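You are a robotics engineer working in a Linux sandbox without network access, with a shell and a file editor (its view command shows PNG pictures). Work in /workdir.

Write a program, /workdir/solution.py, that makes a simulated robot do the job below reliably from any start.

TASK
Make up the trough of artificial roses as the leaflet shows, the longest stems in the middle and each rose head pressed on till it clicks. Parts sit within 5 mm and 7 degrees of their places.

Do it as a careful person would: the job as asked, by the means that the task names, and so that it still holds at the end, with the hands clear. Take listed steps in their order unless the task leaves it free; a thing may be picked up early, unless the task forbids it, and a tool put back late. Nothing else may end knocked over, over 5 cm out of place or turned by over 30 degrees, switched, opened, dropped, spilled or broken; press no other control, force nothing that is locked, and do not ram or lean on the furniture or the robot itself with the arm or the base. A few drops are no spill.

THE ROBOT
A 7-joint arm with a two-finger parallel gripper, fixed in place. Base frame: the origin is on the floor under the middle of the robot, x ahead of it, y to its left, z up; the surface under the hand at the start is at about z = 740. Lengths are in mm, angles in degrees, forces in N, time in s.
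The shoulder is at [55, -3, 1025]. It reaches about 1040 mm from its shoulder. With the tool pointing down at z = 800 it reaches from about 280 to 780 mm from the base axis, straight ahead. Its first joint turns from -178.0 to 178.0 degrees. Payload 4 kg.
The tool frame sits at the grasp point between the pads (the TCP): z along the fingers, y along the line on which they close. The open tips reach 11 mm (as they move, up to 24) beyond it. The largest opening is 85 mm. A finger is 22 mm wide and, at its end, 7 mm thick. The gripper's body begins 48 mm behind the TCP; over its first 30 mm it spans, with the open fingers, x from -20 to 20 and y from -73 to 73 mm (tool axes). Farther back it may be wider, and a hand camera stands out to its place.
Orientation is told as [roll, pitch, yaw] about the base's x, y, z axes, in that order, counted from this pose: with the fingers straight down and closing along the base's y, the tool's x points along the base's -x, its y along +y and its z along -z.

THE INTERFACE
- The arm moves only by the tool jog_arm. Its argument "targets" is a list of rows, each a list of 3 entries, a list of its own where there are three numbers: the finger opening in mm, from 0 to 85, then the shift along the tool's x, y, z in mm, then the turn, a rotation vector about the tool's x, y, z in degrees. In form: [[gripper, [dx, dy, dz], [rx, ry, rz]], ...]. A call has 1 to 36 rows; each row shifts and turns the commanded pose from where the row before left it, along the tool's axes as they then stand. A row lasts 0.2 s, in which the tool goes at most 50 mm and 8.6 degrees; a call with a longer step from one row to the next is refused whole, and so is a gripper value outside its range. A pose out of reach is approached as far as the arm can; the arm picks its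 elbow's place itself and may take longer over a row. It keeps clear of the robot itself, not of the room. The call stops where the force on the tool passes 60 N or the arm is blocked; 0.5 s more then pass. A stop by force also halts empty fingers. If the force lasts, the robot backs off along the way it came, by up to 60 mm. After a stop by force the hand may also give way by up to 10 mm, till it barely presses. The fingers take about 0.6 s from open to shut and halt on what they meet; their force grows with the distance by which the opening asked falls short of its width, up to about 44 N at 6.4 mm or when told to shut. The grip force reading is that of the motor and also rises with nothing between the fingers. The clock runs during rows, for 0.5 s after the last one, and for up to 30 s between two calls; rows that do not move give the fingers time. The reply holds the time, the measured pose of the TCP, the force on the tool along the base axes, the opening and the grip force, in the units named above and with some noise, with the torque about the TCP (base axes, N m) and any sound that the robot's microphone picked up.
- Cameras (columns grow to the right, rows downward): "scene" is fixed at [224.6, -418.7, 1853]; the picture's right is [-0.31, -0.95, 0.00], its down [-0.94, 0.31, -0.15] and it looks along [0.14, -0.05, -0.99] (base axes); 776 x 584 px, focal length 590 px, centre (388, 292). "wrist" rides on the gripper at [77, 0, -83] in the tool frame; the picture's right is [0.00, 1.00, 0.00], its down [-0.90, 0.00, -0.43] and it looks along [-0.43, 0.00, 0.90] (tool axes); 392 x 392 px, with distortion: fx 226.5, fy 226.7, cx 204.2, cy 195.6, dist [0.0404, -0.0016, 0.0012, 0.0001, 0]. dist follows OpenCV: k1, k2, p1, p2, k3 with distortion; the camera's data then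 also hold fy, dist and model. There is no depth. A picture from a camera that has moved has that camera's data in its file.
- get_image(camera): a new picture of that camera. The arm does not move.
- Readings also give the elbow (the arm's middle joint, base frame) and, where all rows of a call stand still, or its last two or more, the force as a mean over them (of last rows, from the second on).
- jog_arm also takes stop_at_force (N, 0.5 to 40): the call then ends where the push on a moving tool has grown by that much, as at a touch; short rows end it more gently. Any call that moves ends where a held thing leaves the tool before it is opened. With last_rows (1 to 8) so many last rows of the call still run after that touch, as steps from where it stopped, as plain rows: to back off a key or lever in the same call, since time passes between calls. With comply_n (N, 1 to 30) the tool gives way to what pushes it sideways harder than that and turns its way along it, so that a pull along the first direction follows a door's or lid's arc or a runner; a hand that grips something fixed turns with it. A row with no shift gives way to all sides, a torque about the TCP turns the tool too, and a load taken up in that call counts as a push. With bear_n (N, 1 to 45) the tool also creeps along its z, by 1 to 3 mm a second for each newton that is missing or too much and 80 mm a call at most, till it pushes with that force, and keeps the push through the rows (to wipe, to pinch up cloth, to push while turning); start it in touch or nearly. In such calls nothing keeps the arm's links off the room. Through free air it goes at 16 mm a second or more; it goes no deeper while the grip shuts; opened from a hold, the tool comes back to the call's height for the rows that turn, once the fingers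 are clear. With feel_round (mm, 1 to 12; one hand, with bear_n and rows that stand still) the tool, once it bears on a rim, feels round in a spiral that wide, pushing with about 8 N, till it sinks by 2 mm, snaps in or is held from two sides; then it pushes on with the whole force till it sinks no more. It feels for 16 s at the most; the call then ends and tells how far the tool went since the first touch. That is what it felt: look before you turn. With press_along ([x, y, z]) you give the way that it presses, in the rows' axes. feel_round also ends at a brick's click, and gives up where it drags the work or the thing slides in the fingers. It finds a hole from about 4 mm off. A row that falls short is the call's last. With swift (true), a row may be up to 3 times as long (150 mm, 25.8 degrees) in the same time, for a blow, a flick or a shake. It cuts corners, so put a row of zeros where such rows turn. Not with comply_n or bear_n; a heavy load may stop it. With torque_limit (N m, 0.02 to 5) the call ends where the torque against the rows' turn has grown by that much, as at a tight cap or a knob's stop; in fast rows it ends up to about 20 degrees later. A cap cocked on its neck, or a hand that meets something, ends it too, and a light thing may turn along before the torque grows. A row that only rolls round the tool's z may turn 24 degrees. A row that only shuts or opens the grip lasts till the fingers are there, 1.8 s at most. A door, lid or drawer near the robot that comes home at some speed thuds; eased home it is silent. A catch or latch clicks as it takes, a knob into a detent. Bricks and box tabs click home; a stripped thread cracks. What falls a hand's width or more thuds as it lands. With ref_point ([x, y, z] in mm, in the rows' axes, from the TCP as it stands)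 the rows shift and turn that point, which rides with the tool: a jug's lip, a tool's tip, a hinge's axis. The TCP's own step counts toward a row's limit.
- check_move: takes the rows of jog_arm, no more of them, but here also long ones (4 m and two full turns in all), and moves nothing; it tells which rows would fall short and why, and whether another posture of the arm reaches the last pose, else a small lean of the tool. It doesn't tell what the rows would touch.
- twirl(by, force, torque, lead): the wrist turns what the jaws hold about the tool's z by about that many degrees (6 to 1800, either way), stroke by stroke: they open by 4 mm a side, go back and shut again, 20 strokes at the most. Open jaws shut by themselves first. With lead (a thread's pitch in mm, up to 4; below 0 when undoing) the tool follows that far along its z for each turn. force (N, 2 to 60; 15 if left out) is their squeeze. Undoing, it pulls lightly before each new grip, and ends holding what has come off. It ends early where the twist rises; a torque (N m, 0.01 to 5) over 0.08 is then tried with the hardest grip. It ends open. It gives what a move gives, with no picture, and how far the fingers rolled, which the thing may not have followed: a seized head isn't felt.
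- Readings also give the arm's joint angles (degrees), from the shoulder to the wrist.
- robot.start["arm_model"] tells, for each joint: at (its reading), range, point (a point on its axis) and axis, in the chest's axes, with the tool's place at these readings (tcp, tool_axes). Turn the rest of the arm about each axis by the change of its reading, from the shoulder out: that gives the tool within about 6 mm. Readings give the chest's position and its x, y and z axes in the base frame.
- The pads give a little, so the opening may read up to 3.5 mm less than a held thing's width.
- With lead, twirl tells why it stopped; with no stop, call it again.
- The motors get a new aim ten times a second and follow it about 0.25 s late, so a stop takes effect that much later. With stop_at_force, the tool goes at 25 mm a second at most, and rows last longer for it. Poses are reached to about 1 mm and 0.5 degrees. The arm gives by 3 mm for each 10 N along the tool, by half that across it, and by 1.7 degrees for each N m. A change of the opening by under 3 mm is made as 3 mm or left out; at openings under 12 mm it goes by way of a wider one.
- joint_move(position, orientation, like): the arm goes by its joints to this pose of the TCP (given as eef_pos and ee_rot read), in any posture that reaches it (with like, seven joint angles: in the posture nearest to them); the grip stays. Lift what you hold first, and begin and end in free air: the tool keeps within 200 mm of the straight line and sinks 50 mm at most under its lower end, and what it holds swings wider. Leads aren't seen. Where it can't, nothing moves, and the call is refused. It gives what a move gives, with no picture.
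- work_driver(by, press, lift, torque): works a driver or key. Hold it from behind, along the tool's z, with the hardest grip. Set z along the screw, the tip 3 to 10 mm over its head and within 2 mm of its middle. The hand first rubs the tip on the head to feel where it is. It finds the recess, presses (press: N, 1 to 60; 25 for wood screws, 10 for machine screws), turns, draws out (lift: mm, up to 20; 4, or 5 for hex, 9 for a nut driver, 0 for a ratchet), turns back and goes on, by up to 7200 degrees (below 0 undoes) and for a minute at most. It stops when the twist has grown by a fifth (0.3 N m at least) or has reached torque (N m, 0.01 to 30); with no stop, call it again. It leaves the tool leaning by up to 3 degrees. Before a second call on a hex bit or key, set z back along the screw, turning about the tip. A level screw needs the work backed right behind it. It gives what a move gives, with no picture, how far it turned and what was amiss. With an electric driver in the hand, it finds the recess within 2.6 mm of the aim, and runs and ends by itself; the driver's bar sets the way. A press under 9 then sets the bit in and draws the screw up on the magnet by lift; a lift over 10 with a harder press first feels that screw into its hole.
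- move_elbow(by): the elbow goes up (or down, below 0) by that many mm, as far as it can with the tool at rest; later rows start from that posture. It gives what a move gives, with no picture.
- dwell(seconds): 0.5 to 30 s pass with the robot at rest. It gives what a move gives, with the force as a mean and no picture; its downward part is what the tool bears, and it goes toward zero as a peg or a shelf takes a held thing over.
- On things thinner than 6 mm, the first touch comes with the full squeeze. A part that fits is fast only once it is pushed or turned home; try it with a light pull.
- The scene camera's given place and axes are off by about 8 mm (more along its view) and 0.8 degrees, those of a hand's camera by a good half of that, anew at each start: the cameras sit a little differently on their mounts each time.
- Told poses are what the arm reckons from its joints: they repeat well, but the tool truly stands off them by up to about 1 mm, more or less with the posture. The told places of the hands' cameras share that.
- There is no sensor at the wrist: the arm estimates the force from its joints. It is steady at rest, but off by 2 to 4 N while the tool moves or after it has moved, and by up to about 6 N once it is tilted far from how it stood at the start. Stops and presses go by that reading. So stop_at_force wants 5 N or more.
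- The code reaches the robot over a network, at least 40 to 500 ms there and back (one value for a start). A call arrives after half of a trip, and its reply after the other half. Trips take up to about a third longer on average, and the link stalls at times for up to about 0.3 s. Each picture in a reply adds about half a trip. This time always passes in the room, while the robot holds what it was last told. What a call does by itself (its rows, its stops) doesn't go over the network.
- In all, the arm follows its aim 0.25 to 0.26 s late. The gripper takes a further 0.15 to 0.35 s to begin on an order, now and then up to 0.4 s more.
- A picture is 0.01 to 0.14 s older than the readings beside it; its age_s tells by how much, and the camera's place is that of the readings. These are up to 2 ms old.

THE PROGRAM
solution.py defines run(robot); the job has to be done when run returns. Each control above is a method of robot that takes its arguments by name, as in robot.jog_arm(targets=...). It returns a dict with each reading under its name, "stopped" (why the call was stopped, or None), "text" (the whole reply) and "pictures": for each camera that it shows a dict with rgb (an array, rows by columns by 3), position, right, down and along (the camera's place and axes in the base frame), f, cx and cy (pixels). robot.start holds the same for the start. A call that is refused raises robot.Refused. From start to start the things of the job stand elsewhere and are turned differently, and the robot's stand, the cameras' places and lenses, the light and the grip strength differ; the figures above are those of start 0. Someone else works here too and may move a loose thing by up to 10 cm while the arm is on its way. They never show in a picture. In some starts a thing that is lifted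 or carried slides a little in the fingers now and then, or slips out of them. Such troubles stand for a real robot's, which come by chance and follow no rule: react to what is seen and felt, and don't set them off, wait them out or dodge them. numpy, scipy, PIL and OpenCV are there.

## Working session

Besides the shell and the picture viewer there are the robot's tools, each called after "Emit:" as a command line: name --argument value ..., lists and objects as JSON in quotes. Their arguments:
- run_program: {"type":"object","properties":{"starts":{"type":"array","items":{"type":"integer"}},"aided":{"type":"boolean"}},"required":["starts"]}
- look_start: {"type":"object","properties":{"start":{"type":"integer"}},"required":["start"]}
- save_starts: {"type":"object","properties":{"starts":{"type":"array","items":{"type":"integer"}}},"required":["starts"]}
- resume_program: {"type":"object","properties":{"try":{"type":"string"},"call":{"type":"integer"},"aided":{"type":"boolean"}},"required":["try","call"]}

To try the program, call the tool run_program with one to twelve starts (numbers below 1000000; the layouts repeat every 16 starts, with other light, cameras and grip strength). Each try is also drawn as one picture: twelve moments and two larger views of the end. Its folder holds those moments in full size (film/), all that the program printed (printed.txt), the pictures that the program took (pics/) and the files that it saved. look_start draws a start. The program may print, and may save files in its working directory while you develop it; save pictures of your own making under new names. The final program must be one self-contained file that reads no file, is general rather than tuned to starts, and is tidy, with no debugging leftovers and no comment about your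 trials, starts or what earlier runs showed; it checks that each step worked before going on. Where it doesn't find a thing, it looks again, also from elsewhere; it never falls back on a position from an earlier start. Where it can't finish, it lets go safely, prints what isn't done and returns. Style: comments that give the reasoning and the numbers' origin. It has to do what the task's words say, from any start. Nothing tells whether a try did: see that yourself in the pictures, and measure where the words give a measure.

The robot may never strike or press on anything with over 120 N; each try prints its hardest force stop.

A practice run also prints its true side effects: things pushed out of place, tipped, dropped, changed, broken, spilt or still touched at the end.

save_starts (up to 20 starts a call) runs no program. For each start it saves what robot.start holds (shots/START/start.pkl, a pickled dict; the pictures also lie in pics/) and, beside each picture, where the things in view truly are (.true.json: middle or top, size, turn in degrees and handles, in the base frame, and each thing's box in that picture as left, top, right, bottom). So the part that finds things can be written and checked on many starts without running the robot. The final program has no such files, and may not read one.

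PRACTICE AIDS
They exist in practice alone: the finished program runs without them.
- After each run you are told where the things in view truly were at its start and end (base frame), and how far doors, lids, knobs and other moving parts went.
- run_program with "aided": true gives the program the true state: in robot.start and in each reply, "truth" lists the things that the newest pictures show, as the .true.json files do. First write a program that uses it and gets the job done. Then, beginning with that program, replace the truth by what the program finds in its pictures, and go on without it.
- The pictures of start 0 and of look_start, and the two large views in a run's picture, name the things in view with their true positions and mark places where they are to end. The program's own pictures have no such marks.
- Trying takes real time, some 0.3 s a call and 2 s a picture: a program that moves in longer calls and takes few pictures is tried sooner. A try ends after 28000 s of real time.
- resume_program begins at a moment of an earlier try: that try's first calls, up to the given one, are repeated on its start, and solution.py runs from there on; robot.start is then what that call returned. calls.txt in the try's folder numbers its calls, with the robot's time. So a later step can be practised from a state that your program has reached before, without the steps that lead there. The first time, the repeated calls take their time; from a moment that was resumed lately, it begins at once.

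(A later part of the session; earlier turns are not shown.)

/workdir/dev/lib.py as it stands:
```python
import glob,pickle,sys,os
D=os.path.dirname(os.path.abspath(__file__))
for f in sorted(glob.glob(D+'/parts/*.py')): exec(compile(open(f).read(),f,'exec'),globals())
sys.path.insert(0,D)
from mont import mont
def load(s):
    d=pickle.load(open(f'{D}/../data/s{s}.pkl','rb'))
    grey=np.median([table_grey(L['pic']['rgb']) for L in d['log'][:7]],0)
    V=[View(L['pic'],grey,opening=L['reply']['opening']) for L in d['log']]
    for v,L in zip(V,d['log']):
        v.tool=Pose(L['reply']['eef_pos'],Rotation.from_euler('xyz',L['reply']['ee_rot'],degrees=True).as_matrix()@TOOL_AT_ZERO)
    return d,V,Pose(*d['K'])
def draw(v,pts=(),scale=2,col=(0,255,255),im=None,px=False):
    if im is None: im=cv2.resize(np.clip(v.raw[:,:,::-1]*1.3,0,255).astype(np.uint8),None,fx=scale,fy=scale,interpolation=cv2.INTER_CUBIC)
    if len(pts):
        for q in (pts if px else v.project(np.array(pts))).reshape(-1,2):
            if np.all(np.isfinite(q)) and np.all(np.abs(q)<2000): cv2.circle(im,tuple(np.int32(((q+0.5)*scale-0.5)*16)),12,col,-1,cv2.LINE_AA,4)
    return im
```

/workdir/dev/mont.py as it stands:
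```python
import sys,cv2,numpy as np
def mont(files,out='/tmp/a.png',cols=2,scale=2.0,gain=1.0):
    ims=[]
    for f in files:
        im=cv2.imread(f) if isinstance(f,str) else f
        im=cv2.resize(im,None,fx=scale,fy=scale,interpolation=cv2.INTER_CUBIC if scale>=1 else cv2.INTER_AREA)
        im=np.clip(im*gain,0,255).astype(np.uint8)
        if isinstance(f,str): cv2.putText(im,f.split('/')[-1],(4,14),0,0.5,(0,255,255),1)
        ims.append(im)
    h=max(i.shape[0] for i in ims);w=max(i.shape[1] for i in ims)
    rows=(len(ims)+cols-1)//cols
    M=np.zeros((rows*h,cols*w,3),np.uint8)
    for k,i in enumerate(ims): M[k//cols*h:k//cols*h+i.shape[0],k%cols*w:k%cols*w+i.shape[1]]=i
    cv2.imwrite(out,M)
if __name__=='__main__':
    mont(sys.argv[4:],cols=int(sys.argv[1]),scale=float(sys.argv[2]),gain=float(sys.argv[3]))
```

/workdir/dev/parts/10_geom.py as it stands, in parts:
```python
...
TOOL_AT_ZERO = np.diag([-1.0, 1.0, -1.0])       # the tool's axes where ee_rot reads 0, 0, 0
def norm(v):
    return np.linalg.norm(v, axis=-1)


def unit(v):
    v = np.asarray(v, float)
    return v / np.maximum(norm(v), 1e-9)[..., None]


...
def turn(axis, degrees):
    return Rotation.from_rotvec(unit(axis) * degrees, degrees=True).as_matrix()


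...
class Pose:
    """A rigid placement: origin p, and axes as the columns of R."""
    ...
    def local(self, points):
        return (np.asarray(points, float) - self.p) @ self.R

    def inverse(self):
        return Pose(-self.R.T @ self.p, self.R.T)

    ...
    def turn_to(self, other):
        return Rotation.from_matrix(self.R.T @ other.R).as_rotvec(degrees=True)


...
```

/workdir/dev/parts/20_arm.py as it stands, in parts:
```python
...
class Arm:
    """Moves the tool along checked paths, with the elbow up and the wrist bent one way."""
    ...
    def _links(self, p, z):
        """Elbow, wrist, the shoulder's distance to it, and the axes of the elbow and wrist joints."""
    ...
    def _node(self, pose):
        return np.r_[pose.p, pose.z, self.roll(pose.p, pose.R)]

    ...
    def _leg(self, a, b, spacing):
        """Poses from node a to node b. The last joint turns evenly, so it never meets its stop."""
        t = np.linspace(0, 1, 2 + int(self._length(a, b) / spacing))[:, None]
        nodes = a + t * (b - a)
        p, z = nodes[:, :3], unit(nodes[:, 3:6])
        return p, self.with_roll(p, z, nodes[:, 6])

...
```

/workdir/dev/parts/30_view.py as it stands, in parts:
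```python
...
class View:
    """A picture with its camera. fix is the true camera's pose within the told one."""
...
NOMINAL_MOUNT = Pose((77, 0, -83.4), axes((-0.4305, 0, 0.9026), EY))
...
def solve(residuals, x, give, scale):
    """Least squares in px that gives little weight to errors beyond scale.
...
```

Emit:
run_program --starts '[3,4,5,9,11,12,13,14]' --aided true

```text
start 3: the program ran to its end; ended at 82 s after 49 calls; force stops 0; side effects: none; picture: runs/010_start3/film.png
truly, at the start (base frame, mm): moss block middle [416.0, -351.0, 774.0], turned -19.0 degrees; moss block middle [483.0, -617.0, 774.0], turned -135.0 degrees; short stem middle [621.0, -82.0, 756.0], turned 88.0 degrees; medium stem middle [621.0, -202.0, 831.0], turned -135.0 degrees; long stem middle [625.0, -314.0, 845.0], turned -135.0 degrees; long stem middle [568.0, -255.0, 846.0], turned -135.0 degrees; medium stem middle [677.0, -259.0, 831.0], turned -135.0 degrees; short stem middle [491.0, -259.0, 765.0], turned -172.0 degrees; yellow rose head middle [254.0, -566.0, 787.0], turned -135.0 degrees; pink rose head middle [258.0, -675.0, 787.0], turned -135.0 degrees; white rose head middle [198.0, -509.0, 787.0], turned -135.0 degrees; white rose head middle [201.0, -619.0, 787.0], turned -135.0 degrees; pink rose head middle [145.0, -562.0, 787.0], turned -135.0 degrees; yellow rose head middle [311.0, -622.0, 787.0], turned -135.0 degrees; flower kit board middle [449.0, -449.0, 758.0], turned -135.0 degrees; flower trough middle [486.0, -486.0, 772.0], turned -135.0 degrees
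truly, at the end (base frame, mm): moss block middle [416.0, -351.0, 774.0], turned -19.0 degrees; moss block middle [483.0, -617.0, 774.0], turned -135.0 degrees; short stem middle [621.0, -82.0, 756.0], turned 88.0 degrees; medium stem middle [621.0, -202.0, 831.0], turned -135.0 degrees; long stem middle [625.0, -314.0, 845.0], turned -135.0 degrees; long stem middle [568.0, -255.0, 846.0], turned -135.0 degrees; medium stem middle [677.0, -259.0, 831.0], turned -135.0 degrees; short stem middle [491.0, -259.0, 765.0], turned -172.0 degrees; yellow rose head middle [254.0, -566.0, 787.0], turned -135.0 degrees; pink rose head middle [258.0, -675.0, 787.0], turned -135.0 degrees; white rose head middle [198.0, -509.0, 787.0], turned -135.0 degrees; white rose head middle [201.0, -619.0, 787.0], turned -135.0 degrees; pink rose head middle [145.0, -562.0, 787.0], turned -135.0 degrees; yellow rose head middle [311.0, -622.0, 787.0], turned -135.0 degrees; flower trough middle [486.0, -486.0, 772.0], turned -135.0 degrees; flower kit board middle [449.0, -449.0, 758.0], turned -135.0 degrees
cal 0.9831978319783198 [ 1.6  2.8 -0.7] [-0.39 -0.24 -0.13] [ 485.4 -486.7  794.9]
cal 0.9799344799344799 [ 1.6  2.8 -0.8] [-0.39 -0.25 -0.14] [ 485.4 -486.5  795.2]
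pics 22 cpu 2 wall 115 clock 81.8

start 4: the program ran to its end; ended at 76 s after 45 calls; force stops 0; side effects: none; picture: runs/010_start4/film.png
truly, at the start (base frame, mm): moss block middle [368.0, -354.0, 774.0], turned -44.0 degrees; moss block middle [640.0, -504.0, 770.0], turned 101.0 degrees; short stem middle [565.0, -77.0, 815.0], turned -135.0 degrees; medium stem middle [621.0, -131.0, 831.0], turned -135.0 degrees; long stem middle [751.0, -266.0, 758.0], turned -116.0 degrees; long stem middle [568.0, -184.0, 846.0], turned -135.0 degrees; medium stem middle [707.0, -220.0, 767.0], turned -14.0 degrees; short stem middle [491.0, -143.0, 764.0], turned 22.0 degrees; yellow rose head middle [254.0, -495.0, 787.0], turned -135.0 degrees; pink rose head middle [258.0, -605.0, 787.0], turned -135.0 degrees; white rose head middle [198.0, -438.0, 787.0], turned -135.0 degrees; white rose head middle [201.0, -548.0, 787.0], turned -135.0 degrees; pink rose head middle [145.0, -491.0, 787.0], turned -135.0 degrees; yellow rose head middle [311.0, -552.0, 787.0], turned -135.0 degrees
truly, at the end (base frame, mm): moss block middle [368.0, -354.0, 774.0], turned -44.0 degrees; moss block middle [640.0, -504.0, 770.0], turned 101.0 degrees; short stem middle [565.0, -77.0, 815.0], turned -135.0 degrees; medium stem middle [621.0, -131.0, 831.0], turned -135.0 degrees; long stem middle [751.0, -266.0, 758.0], turned -116.0 degrees; long stem middle [568.0, -184.0, 846.0], turned -135.0 degrees; medium stem middle [707.0, -220.0, 767.0], turned -14.0 degrees; short stem middle [491.0, -143.0, 764.0], turned 22.0 degrees; yellow rose head middle [254.0, -495.0, 787.0], turned -135.0 degrees; pink rose head middle [258.0, -605.0,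 787.0], turned -135.0 degrees; white rose head middle [198.0, -438.0, 787.0], turned -135.0 degrees; white rose head middle [201.0, -548.0, 787.0], turned -135.0 degrees; pink rose head middle [145.0, -491.0, 787.0], turned -135.0 degrees; yellow rose head middle [311.0, -552.0, 787.0], turned -135.0 degrees; flower trough middle [486.0, -415.0, 772.0], turned -135.0 degrees; flower kit board middle [449.0, -378.0, 758.0], turned -135.0 degrees
cal 0.9811452513966481 [-0.5  0.2  4.5] [-0.28  0.28 -0.05] [ 485.  -415.3  794.4]
cal 0.9803168506961114 [-0.5  0.2  4.5] [-0.3   0.28 -0.06] [ 484.8 -415.2  794.6]
pics 21 cpu 2 wall 101 clock 76.0

start 5: the program ran to its end; ended at 71 s after 46 calls; force stops 0; side effects: none; picture: runs/010_start5/film.png
truly, at the start (base frame, mm): moss block middle [286.0, -416.0, 774.0], turned -146.0 degrees; moss block middle [377.0, -653.0, 774.0], turned -135.0 degrees; short stem middle [546.0, -131.0, 751.0], turned -42.0 degrees; medium stem middle [445.0, -111.0, 758.0], turned 160.0 degrees; long stem middle [519.0, -349.0, 845.0], turned -135.0 degrees; long stem middle [463.0, -292.0, 846.0], turned -135.0 degrees; medium stem middle [594.0, -336.0, 767.0], turned -117.0 degrees; short stem middle [372.0, -279.0, 765.0], turned -104.0 degrees; yellow rose head middle [148.0, -601.0, 787.0], turned -135.0 degrees; pink rose head middle [152.0, -711.0, 787.0], turned -135.0 degrees; white rose head middle [92.0, -544.0, 787.0], turned -135.0 degrees; white rose head middle [95.0, -654.0, 787.0], turned -135.0 degrees; pink rose head middle [39.0, -598.0, 787.0], turned -135.0 degrees; yellow rose head middle [205.0, -658.0, 787.0], turned -135.0 degrees; flower kit board middle [343.0, -484.0, 758.0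], turned -135.0 degrees; flower trough middle [380.0, -521.0, 772.0], turned -135.0 degrees
truly, at the end (base frame, mm): moss block middle [286.0, -416.0, 774.0], turned -146.0 degrees; moss block middle [377.0, -653.0, 774.0], turned -135.0 degrees; short stem middle [546.0, -131.0, 751.0], turned -42.0 degrees; medium stem middle [445.0, -111.0, 758.0], turned 160.0 degrees; long stem middle [519.0, -349.0, 845.0], turned -135.0 degrees; long stem middle [463.0, -292.0, 846.0], turned -135.0 degrees; medium stem middle [594.0, -336.0, 767.0], turned -117.0 degrees; short stem middle [372.0, -279.0, 765.0], turned -104.0 degrees; yellow rose head middle [148.0, -601.0, 787.0], turned -135.0 degrees; pink rose head middle [152.0, -711.0, 787.0], turned -135.0 degrees; white rose head middle [92.0, -544.0, 787.0], turned -135.0 degrees; white rose head middle [95.0, -654.0, 787.0], turned -135.0 degrees; pink rose head middle [39.0, -598.0, 787.0], turned -135.0 degrees; yellow rose head middle [205.0, -658.0, 787.0], turned -135.0 degrees; flower trough middle [380.0, -521.0, 772.0], turned -135.0 degrees; flower kit board middle [343.0, -484.0, 758.0], turned -135.0 degrees
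cal 0.9768076398362893 [-1.7  1.7 -0.4] [ 0.34  0.03 -0.19] [ 380.2 -520.4  794.1]
cal 0.975829383886256 [-1.7  1.6 -0.3] [ 0.31  0.05 -0.21] [ 379.9 -520.1  794.3]
pics 21 cpu 2 wall 103 clock 70.6

start 9: the program ran to its end; ended at 76 s after 47 calls; force stops 0; side effects: none; picture: runs/010_start9/film.png
truly, at the start (base frame, mm): moss block middle [262.0, -520.0, 774.0], turned -143.0 degrees; moss block middle [501.0, -605.0, 772.0], turned -8.0 degrees; short stem middle [495.0, -140.0, 756.0], turned 45.0 degrees; medium stem middle [515.0, -237.0, 831.0], turned -135.0 degrees; long stem middle [519.0, -349.0, 845.0], turned -135.0 degrees; long stem middle [462.0, -290.0, 846.0], turned -135.0 degrees; medium stem middle [571.0, -294.0, 831.0], turned -135.0 degrees; short stem middle [406.0, -236.0, 815.0], turned -135.0 degrees; yellow rose head middle [148.0, -601.0, 787.0], turned -135.0 degrees; pink rose head middle [152.0, -711.0, 787.0], turned -135.0 degrees; white rose head middle [92.0, -544.0, 787.0], turned -135.0 degrees; white rose head middle [95.0, -654.0, 787.0], turned -135.0 degrees; pink rose head middle [39.0, -598.0, 787.0], turned -135.0 degrees; yellow rose head middle [205.0, -658.0, 787.0], turned -135.0 degrees; flower kit board middle [343.0, -484.0, 758.0], turned -135.0 degrees; flower trough middle [380.0, -521.0, 772.0], turned -135.0 degrees
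truly, at the end (base frame, mm): moss block middle [262.0, -520.0, 774.0], turned -143.0 degrees; moss block middle [501.0, -605.0, 772.0], turned -8.0 degrees; short stem middle [495.0, -140.0, 756.0], turned 45.0 degrees; medium stem middle [515.0, -237.0, 831.0], turned -135.0 degrees; long stem middle [519.0, -349.0, 845.0], turned -135.0 degrees; long stem middle [462.0, -290.0, 846.0], turned -135.0 degrees; medium stem middle [571.0, -294.0, 831.0], turned -135.0 degrees; short stem middle [406.0, -236.0, 815.0], turned -135.0 degrees; yellow rose head middle [148.0, -601.0, 787.0], turned -135.0 degrees; pink rose head middle [152.0, -711.0, 787.0], turned -135.0 degrees; white rose head middle [92.0, -544.0, 787.0], turned -135.0 degrees; white rose head middle [95.0, -654.0, 787.0], turned -135.0 degrees; pink rose head middle [39.0, -598.0, 787.0], turned -135.0 degrees; yellow rose head middle [205.0, -658.0, 787.0], turned -135.0 degrees; flower trough middle [380.0, -521.0, 772.0], turned -135.0 degrees; flower kit board middle [343.0, -484.0, 758.0], turned -135.0 degrees
cal 0.9703166226912929 [ 0.2 -6.1 -2.8] [-0.33  0.59 -0.13] [ 380.6 -521.2  793.9]
cal 0.9357303370786517 [ 3.3 -5.4 -2.1] [-0.19  0.28 -0.27] [ 380.2 -521.5  794.5]
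pics 21 cpu 2 wall 107 clock 75.5

start 11: the program crashed; ended at 3 s after 2 calls; force stops 0; side effects: none; picture: runs/010_start11/film.png
truly, at the start (base frame, mm): moss block middle [370.0, -204.0, 774.0], turned -62.0 degrees; moss block middle [539.0, -431.0, 770.0], turned -127.0 degrees; short stem middle [459.0, -42.0, 815.0], turned -135.0 degrees; medium stem middle [515.0, -96.0, 831.0], turned -135.0 degrees; long stem middle [519.0, -208.0, 845.0], turned -135.0 degrees; long stem middle [462.0, -149.0, 846.0], turned -135.0 degrees; medium stem middle [571.0, -153.0, 831.0], turned -135.0 degrees; short stem middle [406.0, -95.0, 815.0], turned -135.0 degrees; yellow rose head middle [148.0, -460.0, 787.0], turned -135.0 degrees; pink rose head middle [152.0, -569.0, 787.0], turned -135.0 degrees; white rose head middle [92.0, -403.0, 787.0], turned -135.0 degrees; white rose head middle [95.0, -513.0, 787.0], turned -135.0 degrees; pink rose head middle [39.0, -456.0, 787.0], turned -135.0 degrees; yellow rose head middle [205.0, -516.0, 787.0], turned -135.0 degrees; flower kit board middle [343.0, -343.0, 758.0], turned -135.0 degrees; flower trough middle [380.0, -380.0, 772.0], turned -135.0 degrees
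truly, at the end (base frame, mm): moss block middle [370.0, -204.0, 774.0], turned -62.0 degrees; moss block middle [539.0, -431.0, 770.0], turned -127.0 degrees; short stem middle [459.0, -42.0, 815.0], turned -135.0 degrees; medium stem middle [515.0, -96.0, 831.0], turned -135.0 degrees; long stem middle [519.0, -208.0, 845.0], turned -135.0 degrees; long stem middle [462.0, -149.0, 846.0], turned -135.0 degrees; medium stem middle [571.0, -153.0, 831.0], turned -135.0 degrees; short stem middle [406.0, -95.0, 815.0], turned -135.0 degrees; yellow rose head middle [148.0, -460.0, 787.0], turned -135.0 degrees; pink rose head middle [152.0, -569.0, 787.0], turned -135.0 degrees; white rose head middle [92.0, -403.0, 787.0], turned -135.0 degrees; white rose head middle [95.0, -513.0, 787.0], turned -135.0 degrees; pink rose head middle [39.0, -456.0, 787.0], turned -135.0 degrees; yellow rose head middle [205.0, -516.0, 787.0], turned -135.0 degrees
Traceback (most recent call last):
  File "solution.py", line 868, in run
    _run(robot)
    ~~~~^^^^^^^
  File "solution.py", line 848, in run
    Job(robot).survey()
    ~~~~~~~~~~~~~~~~~^^
  File "solution.py", line 827, in survey
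    self.trough, view = self.find_trough()
                        ~~~~~~~~~~~~~~~~^^
  File "solution.py", line 817, in find_trough
    view = eye.look(aim, 520, (10, 20), high, toward=UP - 0.25 * way, roll=0 if swing else None)
  File "solution.py", line 668, in look
    if arm.travel(Pose(p[k], R[k]), shapes, must=False):
       ~~~~~~~~~~^^^^^^^^^^^^^^^^^^^^^^^^^^^^^^^^^^^^^^
  File "solution.py", line 370, in travel
    raise Setback(f"a move ended early: {stopped}")
<run_path>.Setback: a move ended early: None

Traceback (most recent call last):
  File "solution.py", line 872, in run
    print('pics', len(LOG), 'cpu', round(time.process_time() - t), 'wall', round(time.time() - w), 'clock', LOG[-1]['reply']['clock'])
                                                                                                            ~~~^^^^
IndexError: list index out of range

start 12: the program ran to its end; ended at 43 s after 27 calls; force stops 0; side effects: none; picture: runs/010_start12/film.png
truly, at the start (base frame, mm): moss block middle [566.0, -464.0, 770.0], turned -131.0 degrees; moss block middle [377.0, -582.0, 774.0], turned -135.0 degrees; short stem middle [459.0, -112.0, 815.0], turned -135.0 degrees; medium stem middle [515.0, -167.0, 831.0], turned -135.0 degrees; long stem middle [665.0, -261.0, 758.0], turned -91.0 degrees; long stem middle [549.0, -236.0, 783.0], turned 103.0 degrees; medium stem middle [637.0, -170.0, 754.0], turned -85.0 degrees; short stem middle [379.0, -217.0, 765.0], turned 73.0 degrees; yellow rose head middle [148.0, -530.0, 787.0], turned -135.0 degrees; pink rose head middle [152.0, -640.0, 787.0], turned -135.0 degrees; white rose head middle [92.0, -474.0, 787.0], turned -135.0 degrees; white rose head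 middle [95.0, -583.0, 787.0], turned -135.0 degrees; pink rose head middle [39.0, -527.0, 787.0], turned -135.0 degrees; yellow rose head middle [205.0, -587.0, 787.0], turned -135.0 degrees; flower trough middle [380.0, -450.0, 772.0], turned -135.0 degrees; flower kit board middle [343.0, -414.0, 758.0], turned -135.0 degrees
truly, at the end (base frame, mm): moss block middle [566.0, -464.0, 770.0], turned -131.0 degrees; moss block middle [377.0, -582.0, 774.0], turned -135.0 degrees; short stem middle [459.0, -112.0, 815.0], turned -135.0 degrees; medium stem middle [515.0, -167.0, 831.0], turned -135.0 degrees; long stem middle [665.0, -261.0, 758.0], turned -91.0 degrees; long stem middle [549.0, -236.0, 783.0], turned 103.0 degrees; medium stem middle [637.0, -170.0, 754.0], turned -85.0 degrees; short stem middle [379.0, -217.0, 765.0], turned 73.0 degrees; yellow rose head middle [148.0, -530.0, 787.0], turned -135.0 degrees; pink rose head middle [152.0, -640.0, 787.0], turned -135.0 degrees; white rose head middle [92.0, -474.0, 787.0], turned -135.0 degrees; white rose head middle [95.0, -583.0, 787.0], turned -135.0 degrees; pink rose head middle [39.0, -527.0, 787.0], turned -135.0 degrees; yellow rose head middle [205.0, -587.0, 787.0], turned -135.0 degrees; flower kit board middle [343.0, -414.0, 758.0], turned -135.0 degrees; flower trough middle [380.0, -450.0, 772.0], turned -135.0 degrees
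cal 0.9784031413612565 [2.2 2.4 9.5] [-0.53  0.3  -0.41] [ 379.4 -451.3  794.6]
Traceback (most recent call last):
  File "solution.py", line 868, in run
    _run(robot)
    ~~~~^^^^^^^
  File "solution.py", line 848, in run
    Job(robot).survey()
    ~~~~~~~~~~~~~~~~~^^
  File "solution.py", line 840, in survey
    more = eye.around(5, frame((-270, -60, 50)), 380, (30, 42), shapes)
  File "solution.py", line 676, in around
    views.append(self.look(target, distance, tilts, shapes, views, **wishes))
                 ~~~~~~~~~^^^^^^^^^^^^^^^^^^^^^^^^^^^^^^^^^^^^^^^^^^^^^^^^^^
  File "solution.py", line 668, in look
    if arm.travel(Pose(p[k], R[k]), shapes, must=False):
       ~~~~~~~~~~^^^^^^^^^^^^^^^^^^^^^^^^^^^^^^^^^^^^^^
  File "solution.py", line 370, in travel
    raise Setback(f"a move ended early: {stopped}")
<run_path>.Setback: a move ended early: None

pics 11 cpu 1 wall 56 clock 38.0

start 13: the program ran to its end; ended at 69 s after 44 calls; force stops 0; side effects: none; picture: runs/010_start13/film.png
truly, at the start (base frame, mm): moss block middle [368.0, -241.0, 774.0], turned 54.0 degrees; moss block middle [602.0, -536.0, 765.0], turned -154.0 degrees; short stem middle [530.0, -42.0, 815.0], turned -135.0 degrees; medium stem middle [585.0, -96.0, 831.0], turned -135.0 degrees; long stem middle [720.0, -228.0, 764.0], turned 104.0 degrees; long stem middle [532.0, -149.0, 846.0], turned -135.0 degrees; medium stem middle [691.0, -161.0, 767.0], turned -140.0 degrees; short stem middle [477.0, -95.0, 815.0], turned -135.0 degrees; yellow rose head middle [219.0, -460.0, 787.0], turned -135.0 degrees; pink rose head middle [223.0, -569.0, 787.0], turned -135.0 degrees; white rose head middle [163.0, -403.0, 787.0], turned -135.0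 degrees; white rose head middle [166.0, -513.0, 787.0], turned -135.0 degrees; pink rose head middle [110.0, -456.0, 787.0], turned -135.0 degrees; yellow rose head middle [276.0, -516.0, 787.0], turned -135.0 degrees; flower trough middle [450.0, -380.0, 772.0], turned -135.0 degrees; flower kit board middle [414.0, -343.0, 758.0], turned -135.0 degrees
truly, at the end (base frame, mm): moss block middle [368.0, -241.0, 774.0], turned 54.0 degrees; moss block middle [602.0, -536.0, 765.0], turned -154.0 degrees; short stem middle [530.0, -42.0, 815.0], turned -135.0 degrees; medium stem middle [585.0, -96.0, 831.0], turned -135.0 degrees; long stem middle [720.0, -228.0, 764.0], turned 104.0 degrees; long stem middle [532.0, -149.0, 846.0], turned -135.0 degrees; medium stem middle [691.0, -161.0, 767.0], turned -140.0 degrees; short stem middle [477.0, -95.0, 815.0], turned -135.0 degrees; yellow rose head middle [219.0, -460.0, 787.0], turned -135.0 degrees; pink rose head middle [223.0, -569.0, 787.0], turned -135.0 degrees; white rose head middle [163.0, -403.0, 787.0], turned -135.0 degrees; white rose head middle [166.0, -513.0, 787.0], turned -135.0 degrees; pink rose head middle [110.0, -456.0, 787.0], turned -135.0 degrees; yellow rose head middle [276.0, -516.0, 787.0], turned -135.0 degrees; flower trough middle [450.0, -380.0, 772.0], turned -135.0 degrees; flower kit board middle [414.0, -343.0, 758.0], turned -135.0 degrees
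cal 0.9799723756906077 [ 3.6  4.5 -3.2] [-0.2   0.19 -0.45] [ 450.6 -381.6  795.1]
cal 0.9322362052274927 [ 3.2  4.2 -3.1] [-0.34  0.36 -0.54] [ 449.4 -381.7  794.4]
pics 21 cpu 2 wall 98 clock 69.2

start 14: the program ran to its end; ended at 33 s after 26 calls; force stops 0; side effects: none; picture: runs/010_start14/film.png
truly, at the start (base frame, mm): moss block middle [360.0, -336.0, 774.0], turned 153.0 degrees; moss block middle [625.0, -512.0, 770.0], turned 173.0 degrees; short stem middle [530.0, -112.0, 815.0], turned -135.0 degrees; medium stem middle [585.0, -167.0, 831.0], turned -135.0 degrees; long stem middle [593.0, -280.0, 845.0], turned -79.0 degrees; long stem middle [538.0, -276.0, 759.0], turned -139.0 degrees; medium stem middle [642.0, -223.0, 831.0], turned -135.0 degrees; short stem middle [477.0, -166.0, 815.0], turned -135.0 degrees; yellow rose head middle [219.0, -530.0, 787.0], turned -135.0 degrees; pink rose head middle [223.0, -640.0, 787.0], turned -135.0 degrees; white rose head middle [163.0, -474.0, 787.0], turned -135.0 degrees; white rose head middle [166.0, -583.0, 787.0], turned -135.0 degrees; pink rose head middle [110.0, -527.0, 787.0], turned -135.0 degrees; yellow rose head middle [276.0, -587.0, 787.0], turned -135.0 degrees; flower kit board middle [414.0, -414.0, 758.0], turned -135.0 degrees; flower trough middle [450.0, -450.0, 772.0], turned -135.0 degrees
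truly, at the end (base frame, mm): moss block middle [360.0, -336.0, 774.0], turned 153.0 degrees; moss block middle [625.0, -512.0, 770.0], turned 173.0 degrees; short stem middle [530.0, -112.0, 815.0], turned -135.0 degrees; medium stem middle [585.0, -167.0, 831.0], turned -135.0 degrees; long stem middle [593.0, -280.0, 845.0], turned -79.0 degrees; long stem middle [538.0, -276.0, 759.0], turned -139.0 degrees; medium stem middle [642.0, -223.0, 831.0], turned -135.0 degrees; short stem middle [477.0, -166.0, 815.0], turned -135.0 degrees; yellow rose head middle [219.0, -530.0, 787.0], turned -135.0 degrees; pink rose head middle [223.0, -640.0, 787.0], turned -135.0 degrees; white rose head middle [163.0, -474.0, 787.0], turned -135.0 degrees; white rose head middle [166.0, -583.0, 787.0], turned -135.0 degrees; pink rose head middle [110.0, -527.0, 787.0], turned -135.0 degrees; yellow rose head middle [276.0, -587.0, 787.0], turned -135.0 degrees; flower kit board middle [414.0, -414.0, 758.0], turned -135.0 degrees; flower trough middle [450.0, -450.0, 772.0], turned -135.0 degrees
cal 0.9819209039548022 [-3.   0.2 -0.8] [ 0.11 -0.06 -0.08] [ 449.5 -450.2  794.6]
Traceback (most recent call last):
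  File "solution.py", line 868, in run
    _run(robot)
    ~~~~^^^^^^^
  File "solution.py", line 848, in run
    Job(robot).survey()
    ~~~~~~~~~~~~~~~~~^^
  File "solution.py", line 840, in survey
    more = eye.around(5, frame((-270, -60, 50)), 380, (30, 42), shapes)
  File "solution.py", line 676, in around
    views.append(self.look(target, distance, tilts, shapes, views, **wishes))
                 ~~~~~~~~~^^^^^^^^^^^^^^^^^^^^^^^^^^^^^^^^^^^^^^^^^^^^^^^^^^
  File "solution.py", line 668, in look
    if arm.travel(Pose(p[k], R[k]), shapes, must=False):
       ~~~~~~~~~~^^^^^^^^^^^^^^^^^^^^^^^^^^^^^^^^^^^^^^
  File "solution.py", line 370, in travel
    raise Setback(f"a move ended early: {stopped}")
<run_path>.Setback: a move ended early: None

pics 11 cpu 1 wall 47 clock 28.6
```

```bash
cd /workdir; ls runs/010_start11; tail -n 3 runs/010_start11/calls.txt | cut -c1-1500; echo; tail -n 2 runs/010_start14/calls.txt | cut -c1-1500
cat >> dev/lib.py <<'E'
def loadrun(name):
    d=pickle.load(open(f'{D}/../runs/{name}/log.pkl','rb')); L=d['log'][-1]
    V=[View(l['pic'],L['grey'],Pose(*L['fix']),l['reply']['opening']) for l in d['log']]
    for v,l in zip(V,d['log']):
        v.tool=v.told@NOMINAL_MOUNT.inverse(); v.reply=l['reply']; v.truth=l.get('truth')
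        v.read=Pose(l['reply']['eef_pos'],Rotation.from_euler('xyz',l['reply']['ee_rot'],degrees=True).as_matrix()@TOOL_AT_ZERO)
    return d,V
E
cat > /tmp/m.py <<'E'
import sys,time; sys.path.insert(0,'/workdir/dev')
from lib import *
for s in (9,13):
    d,V=loadrun(f'010_start{s}')
    for i,(v,l) in enumerate(zip(V,d['log'])): print(s,i,norm(v.tool.p-v.read.p).round(1),norm(v.tool.turn_to(v.read)).round(2),np.round(v.reply['joint angles']).astype(int),l['pic'].get('age_s'),v.read.p.round())
print(d['log'][3]['reply']['text'])
E
python3 /tmp/m.py
```

```text
calls.txt
film
film.png
log.pkl
pics
printed.txt
solution.py
1 1.1 s jog_arm
2 2.8 s jog_arm

25 28.8 s get_image
26 33.0 s jog_arm
9 0 0.2 0.04 [  -8   18   14   73   17   88 -141] 0.128 [ 455. -238. 1136.]
9 1 0.6 0.03 [-107   28  -22   71  -15   59   78] 0.121 [ 148. -616. 1096.]
9 2 0.8 0.05 [-113   25  -23   76  -18   60   84] 0.109 [ 113. -588. 1097.]
9 3 0.5 0.09 [-106   23  -22   79  -16   56   77] 0.12 [ 174. -579. 1096.]
9 4 0.5 0.07 [-58  11   7  86  -8  59   8] 0.11 [ 317. -454. 1122.]
9 5 0.5 0.07 [-62   7   8  91 -11  59  14] 0.131 [ 274. -442. 1121.]
9 6 0.7 0.11 [-54   6   6  91  -5  57   2] 0.109 [ 330. -411. 1121.]
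9 7 0.4 0.04 [ 11  20  41  80  12  67 -78] 0.11 [ 508. -278. 1121.]
9 8 0.5 0.06 [ 12  14  42  87  15  65 -78] 0.121 [ 464. -288. 1120.]
9 9 0.4 0.03 [ 18  17  40  84  16  69 -85] 0.099 [ 498. -233. 1121.]
9 10 0.5 0.08 [ 13   1  45 114   9  40 -99] 0.104 [ 414. -252. 1037.]
9 11 1.0 0.07 [11 31 15 79 24 70 13] 0.129 [ 577. -137. 1012.]
9 12 0.2 0.08 [-47  47  14  39 -29 100  10] 0.101 [ 516. -401. 1042.]
9 13 0.4 0.11 [-55  50  14  41 -37 101  -6] 0.123 [ 474. -439. 1017.]
9 14 1.0 0.12 [-14  -3  -6 122  41  42  69] 0.123 [ 419. -186. 1046.]
9 15 0.7 0.07 [-20  15  18 126  59  22 -95] 0.104 [ 350. -354.  937.]
9 16 0.5 0.11 [-78  17 -26 106  14  38 -14] 0.108 [ 317. -412.  976.]
9 17 0.7 0.13 [-108   33  -20  109  -61   42   96] 0.11 [ 255. -490.  942.]
9 18 1.2 0.09 [-20  44  58 120  33  -1 136] 0.116 [ 174. -532.  894.]
9 19 0.6 0.09 [-51  64  25  44  15  85  45] 0.112 [ 230. -615.  882.]
9 20 0.5 0.09 [-112   43    8   94  -64   62  -10] 0.128 [  34. -567.  894.]
13 0 0.6 0.1 [ -59    4   -5   89   16   71 -110] 0.045 [ 246. -397. 1138.]
13 1 1.0 0.12 [-92  12 -12  87 -12  60  88] 0.028 [ 197. -490. 1107.]
13 2 0.3 0.06 [-97   8 -10  92 -16  61  96] 0.048 [ 157. -469. 1108.]
13 3 0.8 0.12 [-90   7 -12  93 -12  58  85] 0.035 [ 219. -451. 1107.]
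13 4 0.9 0.13 [-53   2 -12  96   5  57  -1] 0.042 [ 393. -309. 1121.]
13 5 0.9 0.08 [-56  -2  -9 100   1  57   8] 0.049 [ 348. -310. 1122.]
13 6 0.4 0.06 [-50  -2 -15 100   7  58  -7] 0.034 [ 392. -264. 1121.]
13 7 0.6 0.11 [  0  18  -1  80  31  72 -89] 0.031 [ 565. -140. 1118.]
13 8 0.9 0.14 [ -3  12  -1  88  31  68 -87] 0.048 [ 525. -162. 1118.]
13 9 0.6 0.1 [  4  15  -3  84  32  74 -95] 0.056 [ 543. -101. 1119.]
13 10 0.9 0.11 [ -10    0    4  112   -3   40 -105] 0.045 [ 489. -101. 1055.]
13 11 0.7 0.14 [  6  49  -7  41  32  97 -28] 0.027 [ 673.  -48. 1030.]
13 12 0.8 0.14 [-47  45 -12  49 -14  90 -46] 0.023 [ 566. -306. 1015.]
13 13 0.9 0.05 [-12  10 -38 116  54  60  13] 0.053 [ 471.  -40. 1026.]
13 14 0.9 0.2 [  3  50 -24  43  40 100  19] 0.043 [ 662.   -8. 1011.]
13 15 0.7 0.12 [ -6  19   5 125  75  39 -88] 0.043 [ 442. -264.  949.]
13 16 0.6 0.04 [-58  10 -21 114  15  38 -12] 0.03 [ 377. -294.  976.]
13 17 0.5 0.07 [-98  21 -22 118 -42  41  90] 0.024 [ 297. -356.  942.]
13 18 0.6 0.19 [-31  36   6 111  57  54  75] 0.029 [ 264. -409.  888.]
13 19 0.3 0.15 [-44  58  13  55  17  90  50] 0.031 [ 300. -487.  875.]
13 20 1.2 0.09 [-116   35    6  121  -70   63   10] 0.055 [  99. -422.  899.]
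clock: 10.9
eef_pos: [218.6, -450.8, 1107.2]
ee_rot: [20.3, 15.3, -174.4]
force: [0.4, -0.1, -1.2]
wrist_torque: [-0.11, 0.11, -0.16]
opening: 85.1
grip_force: 0.2
joint angles: [-89.5, 7.3, -12.5, 93.0, -12.0, 58.0, 84.7]
elbow: [55.0, -52.0, 1441.9]
joints allow a turn about the tool's z of: [260.0, -90.0]
chest position: [0.1, -0.1, 1025.0]
chest axes: [[1.0, 0.0, 0.0], [0.0, 1.0, 0.0], [0.0, 0.0, 1.0]]
```

```bash
cd /workdir; cat > solution.py <<'E'
def run(robot):
    print(robot.start['text'])
    r=robot.dwell(seconds=0.5); print(r['eef_pos'],r['ee_rot'],r['joint angles'])
    r=robot.dwell(seconds=2); print(r['eef_pos'],r['ee_rot'],r['joint angles'])
E
```

```text
(no output)
```

Emit:
resume_program --try "010_start14" --call 26

```text
start 14: the program ran to its end; ended at 37 s after 2 calls; force stops 0; side effects: none; picture: runs/011_start14/film.png
truly, at the start (base frame, mm): moss block middle [360.0, -336.0, 774.0], turned 153.0 degrees; moss block middle [625.0, -512.0, 770.0], turned 173.0 degrees; short stem middle [530.0, -112.0, 815.0], turned -135.0 degrees; medium stem middle [585.0, -167.0, 831.0], turned -135.0 degrees; long stem middle [593.0, -280.0, 845.0], turned -79.0 degrees; long stem middle [538.0, -276.0, 759.0], turned -139.0 degrees; medium stem middle [642.0, -223.0, 831.0], turned -135.0 degrees; short stem middle [477.0, -166.0, 815.0], turned -135.0 degrees; yellow rose head middle [219.0, -530.0, 787.0], turned -135.0 degrees; pink rose head middle [223.0, -640.0, 787.0], turned -135.0 degrees; white rose head middle [163.0, -474.0, 787.0], turned -135.0 degrees; white rose head middle [166.0, -583.0, 787.0], turned -135.0 degrees; pink rose head middle [110.0, -527.0, 787.0], turned -135.0 degrees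; yellow rose head middle [276.0, -587.0, 787.0], turned -135.0 degrees; flower kit board middle [414.0, -414.0, 758.0], turned -135.0 degrees; flower trough middle [450.0, -450.0, 772.0], turned -135.0 degrees
truly, at the end (base frame, mm): moss block middle [360.0, -336.0, 774.0], turned 153.0 degrees; moss block middle [625.0, -512.0, 770.0], turned 173.0 degrees; short stem middle [530.0, -112.0, 815.0], turned -135.0 degrees; medium stem middle [585.0, -167.0, 831.0], turned -135.0 degrees; long stem middle [593.0, -280.0, 845.0], turned -79.0 degrees; long stem middle [538.0, -276.0, 759.0], turned -139.0 degrees; medium stem middle [642.0, -223.0, 831.0], turned -135.0 degrees; short stem middle [477.0, -166.0, 815.0], turned -135.0 degrees; yellow rose head middle [219.0, -530.0, 787.0], turned -135.0 degrees; pink rose head middle [223.0, -640.0, 787.0], turned -135.0 degrees; white rose head middle [163.0, -474.0, 787.0], turned -135.0 degrees; white rose head middle [166.0, -583.0, 787.0], turned -135.0 degrees; pink rose head middle [110.0, -527.0, 787.0], turned -135.0 degrees; yellow rose head middle [276.0, -587.0, 787.0], turned -135.0 degrees; flower kit board middle [414.0, -414.0, 758.0], turned -135.0 degrees; flower trough middle [450.0, -450.0, 772.0], turned -135.0 degrees
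clock: 33.0
eef_pos: [511.8, -254.1, 1016.3]
ee_rot: [-10.5, -10.8, 56.6]
force: [0.6, -1.1, -0.3]
wrist_torque: [0.24, 0.07, 0.04]
opening: 85.3
grip_force: 0.1
joint angles: [-175.4, -46.8, -92.8, 83.9, -61.8, 92.3, -45.9]
elbow: [368.9, 37.1, 1308.0]
out of reach, approached as far as the arm can: row 15 (row 15: joint 1 at its end (1 is at the shoulder); short by 16.0 mm and 4.0 degrees)
joints allow a turn about the tool's z of: [130.0, -220.0]
chest position: [0.1, 0.2, 1025.0]
chest axes: [[1.0, 0.0, 0.0], [0.0, 1.0, 0.0], [0.0, 0.0, 1.0]]
[511.6, -254.1, 1016.5] [-10.5, -10.8, 56.6] [-175.4, -46.7, -92.9, 83.9, -61.7, 92.3, -45.9]
[511.6, -254.1, 1016.4] [-10.5, -10.8, 56.6] [-175.4, -46.8, -92.9, 83.9, -61.7, 92.3, -45.9]
```

```bash
cd /workdir; python3 - <<'E'
import pickle,numpy as np
d=pickle.load(open('shots/0/start.pkl','rb'))
for k,v in d['arm_model'].items(): print(k,np.round(v,3).tolist() if not isinstance(v,str) else v)
print(d['chest position'],d['eef_pos'],d['joint angles'])
E
cat dev/parts/00* dev/parts/10* > solution.py; cat >> solution.py <<'E'
import time
def run(robot):
    m=robot.start['arm_model']; P=np.array(m['point'])+robot.start['chest position']; A=np.array(m['axis']); q0=np.array(m['at'])
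    def pose(r): return Pose(r['eef_pos'],Rotation.from_euler('xyz',r['ee_rot'],degrees=True).as_matrix()@TOOL_AT_ZERO)
    T0=pose(robot.start)
    def fk(q):
        T=Pose()
        for p,a,d in zip(P,A,q-q0):
            R=turn(a,d); T=T@Pose(p-R@p,R)
        return T@T0
    last=q0
    for q in ([-60,15,0,85,0,70,-100],[-60,15,0,85,0,70,-98],[0,0,0,95,20,60,90],[-100,20,0,75,-30,70,-90],[-45,-10,0,110,10,50,0],[-45,20,0,80,0,-10,0],[-45,20,0,80,0,70,0]):
        q=np.array(q,float); T=fk(q); t=time.time()
        print('low',min(fk(last+s*(q-last)).p[2] for s in np.linspace(0,1,20)).round(),T.p.round())
        try:
            r=robot.joint_move(position=T.p.tolist(),orientation=Rotation.from_matrix(T.R@TOOL_AT_ZERO.T).as_euler('xyz',degrees=True).tolist(),like=q.tolist())
        except robot.Refused as e: print('refused',e); continue
        print(r['clock'],round(time.time()-t,1),(pose(r).p-T.p).round(1),T.turn_to(pose(r)).round(2),(np.array(r['joint angles'])-q).round(1),r['stopped'])
        r2=robot.dwell(seconds=0.5); print('   then',(pose(r2).p-T.p).round(1))
        last=q
    print(r['text'])
    r=robot.jog_arm(targets=[[85,[0,0,-10],[0,0,0]]]); print(T.local(pose(r).p))
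E
```

```text
at [-60.11, 18.48, 1.7, 89.01, -0.56, 72.53, -118.08]
range [[-175.0, 175.0], [-126.0, 126.0], [-175.0, 175.0], [2.0, 145.0], [-175.0, 175.0], [-117.0, 117.0], [-175.0, 175.0]]
point [[60.0, 0.0, -128.4], [55.3, -2.7, 0.0], [83.0, -63.7, 199.5], [121.9, -118.5, 399.0], [221.1, -290.8, 336.3], [268.9, -379.9, 304.5], [269.0, -379.8, 137.0]]
axis [[0.0, 0.0, 1.0], [0.867, 0.498, 0.0], [-0.158, 0.275, -0.948], [0.881, 0.474, -0.009], [-0.449, 0.841, 0.3], [0.882, 0.471, -0.0], [0.0, -0.0, 1.0]]Traceback (most recent call last):
  File "<stdin>", line 3, in <module>
    return _wrapfunc(a, 'round', decimals=decimals, out=out)
    return _wrapit(obj, method, *args, **kwds)
    result = getattr(arr, method)(*args, **kwds)
numpy._core._exceptions._UFuncOutputCastingError: Cannot cast ufunc 'multiply' output from dtype('float64') to dtype('bool') with casting rule 'same_kind'
```

Emit:
run_program --starts '[0]' --aided true

```text
start 0: the program ran to its end; ended at 45 s after 15 calls; force stops 0; side effects: none; picture: runs/012_start0/film.png
truly, at the start (base frame, mm): moss block middle [416.0, -408.0, 774.0], turned -107.0 degrees; moss block middle [447.0, -653.0, 774.0], turned -135.0 degrees; short stem middle [530.0, -183.0, 815.0], turned -135.0 degrees; medium stem middle [585.0, -237.0, 831.0], turned -135.0 degrees; long stem middle [590.0, -349.0, 845.0], turned -135.0 degrees; long stem middle [532.0, -290.0, 846.0], turned -135.0 degrees; medium stem middle [642.0, -294.0, 831.0], turned -135.0 degrees; short stem middle [476.0, -236.0, 815.0], turned -135.0 degrees; yellow rose head middle [219.0, -601.0, 787.0], turned -135.0 degrees; pink rose head middle [223.0, -711.0, 787.0], turned -135.0 degrees; white rose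 head middle [163.0, -545.0, 787.0], turned -135.0 degrees; white rose head middle [166.0, -654.0, 787.0], turned -135.0 degrees; pink rose head middle [109.0, -598.0, 787.0], turned -135.0 degrees; yellow rose head middle [276.0, -658.0, 787.0], turned -135.0 degrees; flower kit board middle [414.0, -484.0, 758.0], turned -135.0 degrees; flower trough middle [450.0, -521.0, 772.0], turned -135.0 degrees
truly, at the end (base frame, mm): moss block middle [416.0, -408.0, 774.0], turned -107.0 degrees; moss block middle [447.0, -653.0, 774.0], turned -135.0 degrees; short stem middle [530.0, -183.0, 815.0], turned -135.0 degrees; medium stem middle [585.0, -237.0, 831.0], turned -135.0 degrees; long stem middle [590.0, -349.0, 845.0], turned -135.0 degrees; long stem middle [532.0, -290.0, 846.0], turned -135.0 degrees; medium stem middle [642.0, -294.0, 831.0], turned -135.0 degrees; short stem middle [476.0, -236.0, 815.0], turned -135.0 degrees; yellow rose head middle [219.0, -601.0, 787.0], turned -135.0 degrees; pink rose head middle [223.0, -711.0, 787.0], turned -135.0 degrees; white rose head middle [163.0, -545.0, 787.0], turned -135.0 degrees; white rose head middle [166.0, -654.0, 787.0], turned -135.0 degrees; pink rose head middle [109.0, -598.0, 787.0], turned -135.0 degrees; yellow rose head middle [276.0, -658.0, 787.0], turned -135.0 degrees; flower kit board middle [414.0, -484.0, 758.0], turned -135.0 degrees; flower trough middle [450.0, -521.0, 772.0], turned -135.0 degrees
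low 1020.0 [ 297. -408. 1072.]
1.7 1.9 [ 0.  -0.6  0.1] [ 0.14  0.03 -0.08] [-1.   0.  -1.4  0.1  0.5 -0.2 -0.4] None
   then [-0.2 -0.4  0.1]
low 1072.0 [ 297. -408. 1072.]
3.7 1.0 [-0.1 -0.4  0.1] [-0.22  0.06 -0.22] [-1.2  0.2 -1.6 -0.3  0.5  0.3 -0.3] None
   then [ 0.  -0.4 -0. ]
low 1072.0 [ 505.  -91. 1154.]
15.1 9.7 [ 0.1 -0.2 -0.3] [-0.2   0.08  0.12] [-9.2  0.2 -9.  -0.2 -0.1 -0.2  0. ] None
   then [ 0.  -0.2  0. ]
low 1120.0 [ 111. -558. 1133.]
25.9 10.5 [ 0.2 -0.4  0.1] [-0.04  0.03  0.16] [ 2.4  0.   3.5  0.  -1.4  0.5  0.7] None
   then [ 0.3 -0.3  0.3]
low 1120.0 [ 309. -305. 1120.]
32.3 4.5 [-0.3  0.3  0.1] [-0.02 -0.06  0.01] [ 1.3  0.   1.2  0.   0.3  0.2 -0.3] None
   then [-0.3  0.2 -0.1]
low 1120.0 [ 600. -539. 1365.]
37.3 3.3 [ 0.2 -0.5 -0.2] [-0.1  -0.25  0.12] [ 0.2  0.   0.3 -0.2 -0.5  0.5  0.2] None
   then [ 0.1 -0.3 -0.3]
low 1061.0 [ 419. -358. 1061.]
43.2 4.7 [-0.2 -0.1 -0.1] [ 0.09  0.32 -0.03] [ 0.9 -0.3  1.5  0.5 -0.7 -0.5  0.7] None
   then [ 0.  -0.2 -0.3]
clock: 43.2
eef_pos: [419.0, -357.9, 1060.6]
ee_rot: [-0.1, 10.3, 135.0]
force: [0.6, -0.8, -1.1]
wrist_torque: [-0.01, -0.17, 0.15]
opening: 85.2
grip_force: 0.1
joint angles: [-44.1, 19.7, 1.5, 80.5, -0.7, 69.5, 0.7]
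elbow: [158.0, -103.1, 1421.0]
chest position: [-0.1, -0.1, 1024.7]
chest axes: [[1.0, 0.0, 0.0], [0.0, 1.0, 0.0], [0.0, 0.0, 1.0]]
[-0.68103783 -0.39347959 -9.71992373]
```

```bash
cd /workdir; cat > /tmp/m.py <<'E'
import sys,time; sys.path.insert(0,'/workdir/dev')
from lib import *
class Rb: pass
for s in (9,13):
    d,V=loadrun(f'010_start{s}'); rb=Rb(); rb.start=d['start']; arm=Arm(rb)
    m=rb.start['arm_model']; P=np.array(m['point'])+rb.start['chest position']; A=np.array(m['axis']); q0=np.array(m['at']); T0=arm.pose
    def fk(q):
        T=Pose(); J=[]
        for p,a,dd in zip(P,A,q-q0):
            J.append((T(p),T.R@unit(a))); R=turn(a,dd); T=T@Pose(p-R@p,R)
        T=T@T0
        return T,np.array([np.r_[np.cross(a,T.p-p)/1000,a] for p,a in J]).T
    calls=open(f'runs/010_start{s}/calls.txt').read().count('move_elbow'); print('elbow calls',calls)
    for a,b in zip(V,V[1:]):
        q=np.array(a.reply['joint angles'],float)
        for p,R in zip(*arm._leg(arm._node(a.tool),arm._node(b.tool),10)):
            for _ in range(2):
                T,J=fk(q); e=np.r_[(p-T.p)/1000,Rotation.from_matrix(R@T.R.T).as_rotvec()]
                q=q+np.degrees(J.T@np.linalg.solve(J@J.T+1e-5*np.eye(6),e))
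        el=arm._links(b.tool.p,b.tool.z)[0]
        print(q.round().astype(int),np.round(b.reply['joint angles']).astype(int),'elbow off',norm(el-b.reply['elbow']).round(),(el[2]-b.reply['elbow'][2]).round())
E
python3 /tmp/m.py | awk 'NR<=21 || NR>33'
```

```text
elbow calls 4
[-90  27   8  72 -33  64  90] [-107   28  -22   71  -15   59   78] elbow off 50.0 4.0
[-113   25  -23   76  -18   60   84] [-113   25  -23   76  -18   60   84] elbow off 51.0 5.0
[-106   23  -23   79  -16   55   77] [-106   23  -22   79  -16   56   77] elbow off 48.0 4.0
[-76  12 -15  85  -2  58   3] [-58  11   7  86  -8  59   8] elbow off 2.0 -0.0
[-62   7   8  91 -11  58  14] [-62   7   8  91 -11  59  14] elbow off 1.0 -1.0
[-55   7   5  91  -5  57   2] [-54   6   6  91  -5  57   2] elbow off 1.0 -0.0
[-16  18   1  79  28  71 -90] [ 11  20  41  80  12  67 -78] elbow off 63.0 6.0
[ 12  14  42  87  15  64 -78] [ 12  14  42  87  15  65 -78] elbow off 51.0 3.0
[ 18  17  40  84  16  69 -85] [ 18  17  40  84  16  69 -85] elbow off 55.0 4.0
[ 13   1  45 114   9  40 -99] [ 13   1  45 114   9  40 -99] elbow off 2.0 0.0
[12 31 17 79 23 70 13] [11 31 15 79 24 70 13] elbow off 30.0 2.0
[-47  47  14  39 -29 100  11] [-47  47  14  39 -29 100  10] elbow off 17.0 1.0
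[-55  50  15  41 -37 101  -5] [-55  50  14  41 -37 101  -6] elbow off 20.0 2.0
[-17  -3  -9 121  41  42  70] [-14  -3  -6 122  41  42  69] elbow off 4.0 -0.0
[-19  15  20 126  59  22 -94] [-20  15  18 126  59  22 -95] elbow off 23.0 1.0
[-68  16 -12 107   7  37  -7] [-78  17 -26 106  14  38 -14] elbow off 48.0 3.0
[-133   50  -64  108   -4   24   48] [-108   33  -20  109  -61   42   96] elbow off 62.0 6.0
[-89  42 -45 118 -78 -62 -92] [-20  44  58 120  33  -1 136] elbow off 191.0 59.0
[-42  70  59  44 -16  85  59] [-51  64  25  44  15  85  45] elbow off 46.0 8.0
[-111   43    9   94  -65   62  -10] [-112   43    8   94  -64   62  -10] elbow off 17.0 1.0
[-47  45 -12  49 -13  90 -46] [-47  45 -12  49 -14  90 -46] elbow off 31.0 3.0
[-11  10 -37 116  53  60  14] [-12  10 -38 116  54  60  13] elbow off 45.0 3.0
[  1  51 -29  43  44 101  18] [  3  50 -24  43  40 100  19] elbow off 52.0 9.0
[ -8  19   2 125  75  40 -89] [ -6  19   5 125  75  39 -88] elbow off 4.0 0.0
[-44   9  -6 115  10  37  -7] [-58  10 -21 114  15  38 -12] elbow off 28.0 2.0
[-113   25  -42  117  -30   36   78] [-98  21 -22 118 -42  41  90] elbow off 50.0 3.0
[-31  36   5 111  57  54  75] [-31  36   6 111  57  54  75] elbow off 11.0 0.0
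[-44  58  13  55  17  90  50] [-44  58  13  55  17  90  50] elbow off 26.0 2.0
[-116   35    6  121  -70   63   10] [-116   35    6  121  -70   63   10] elbow off 13.0 1.0
```

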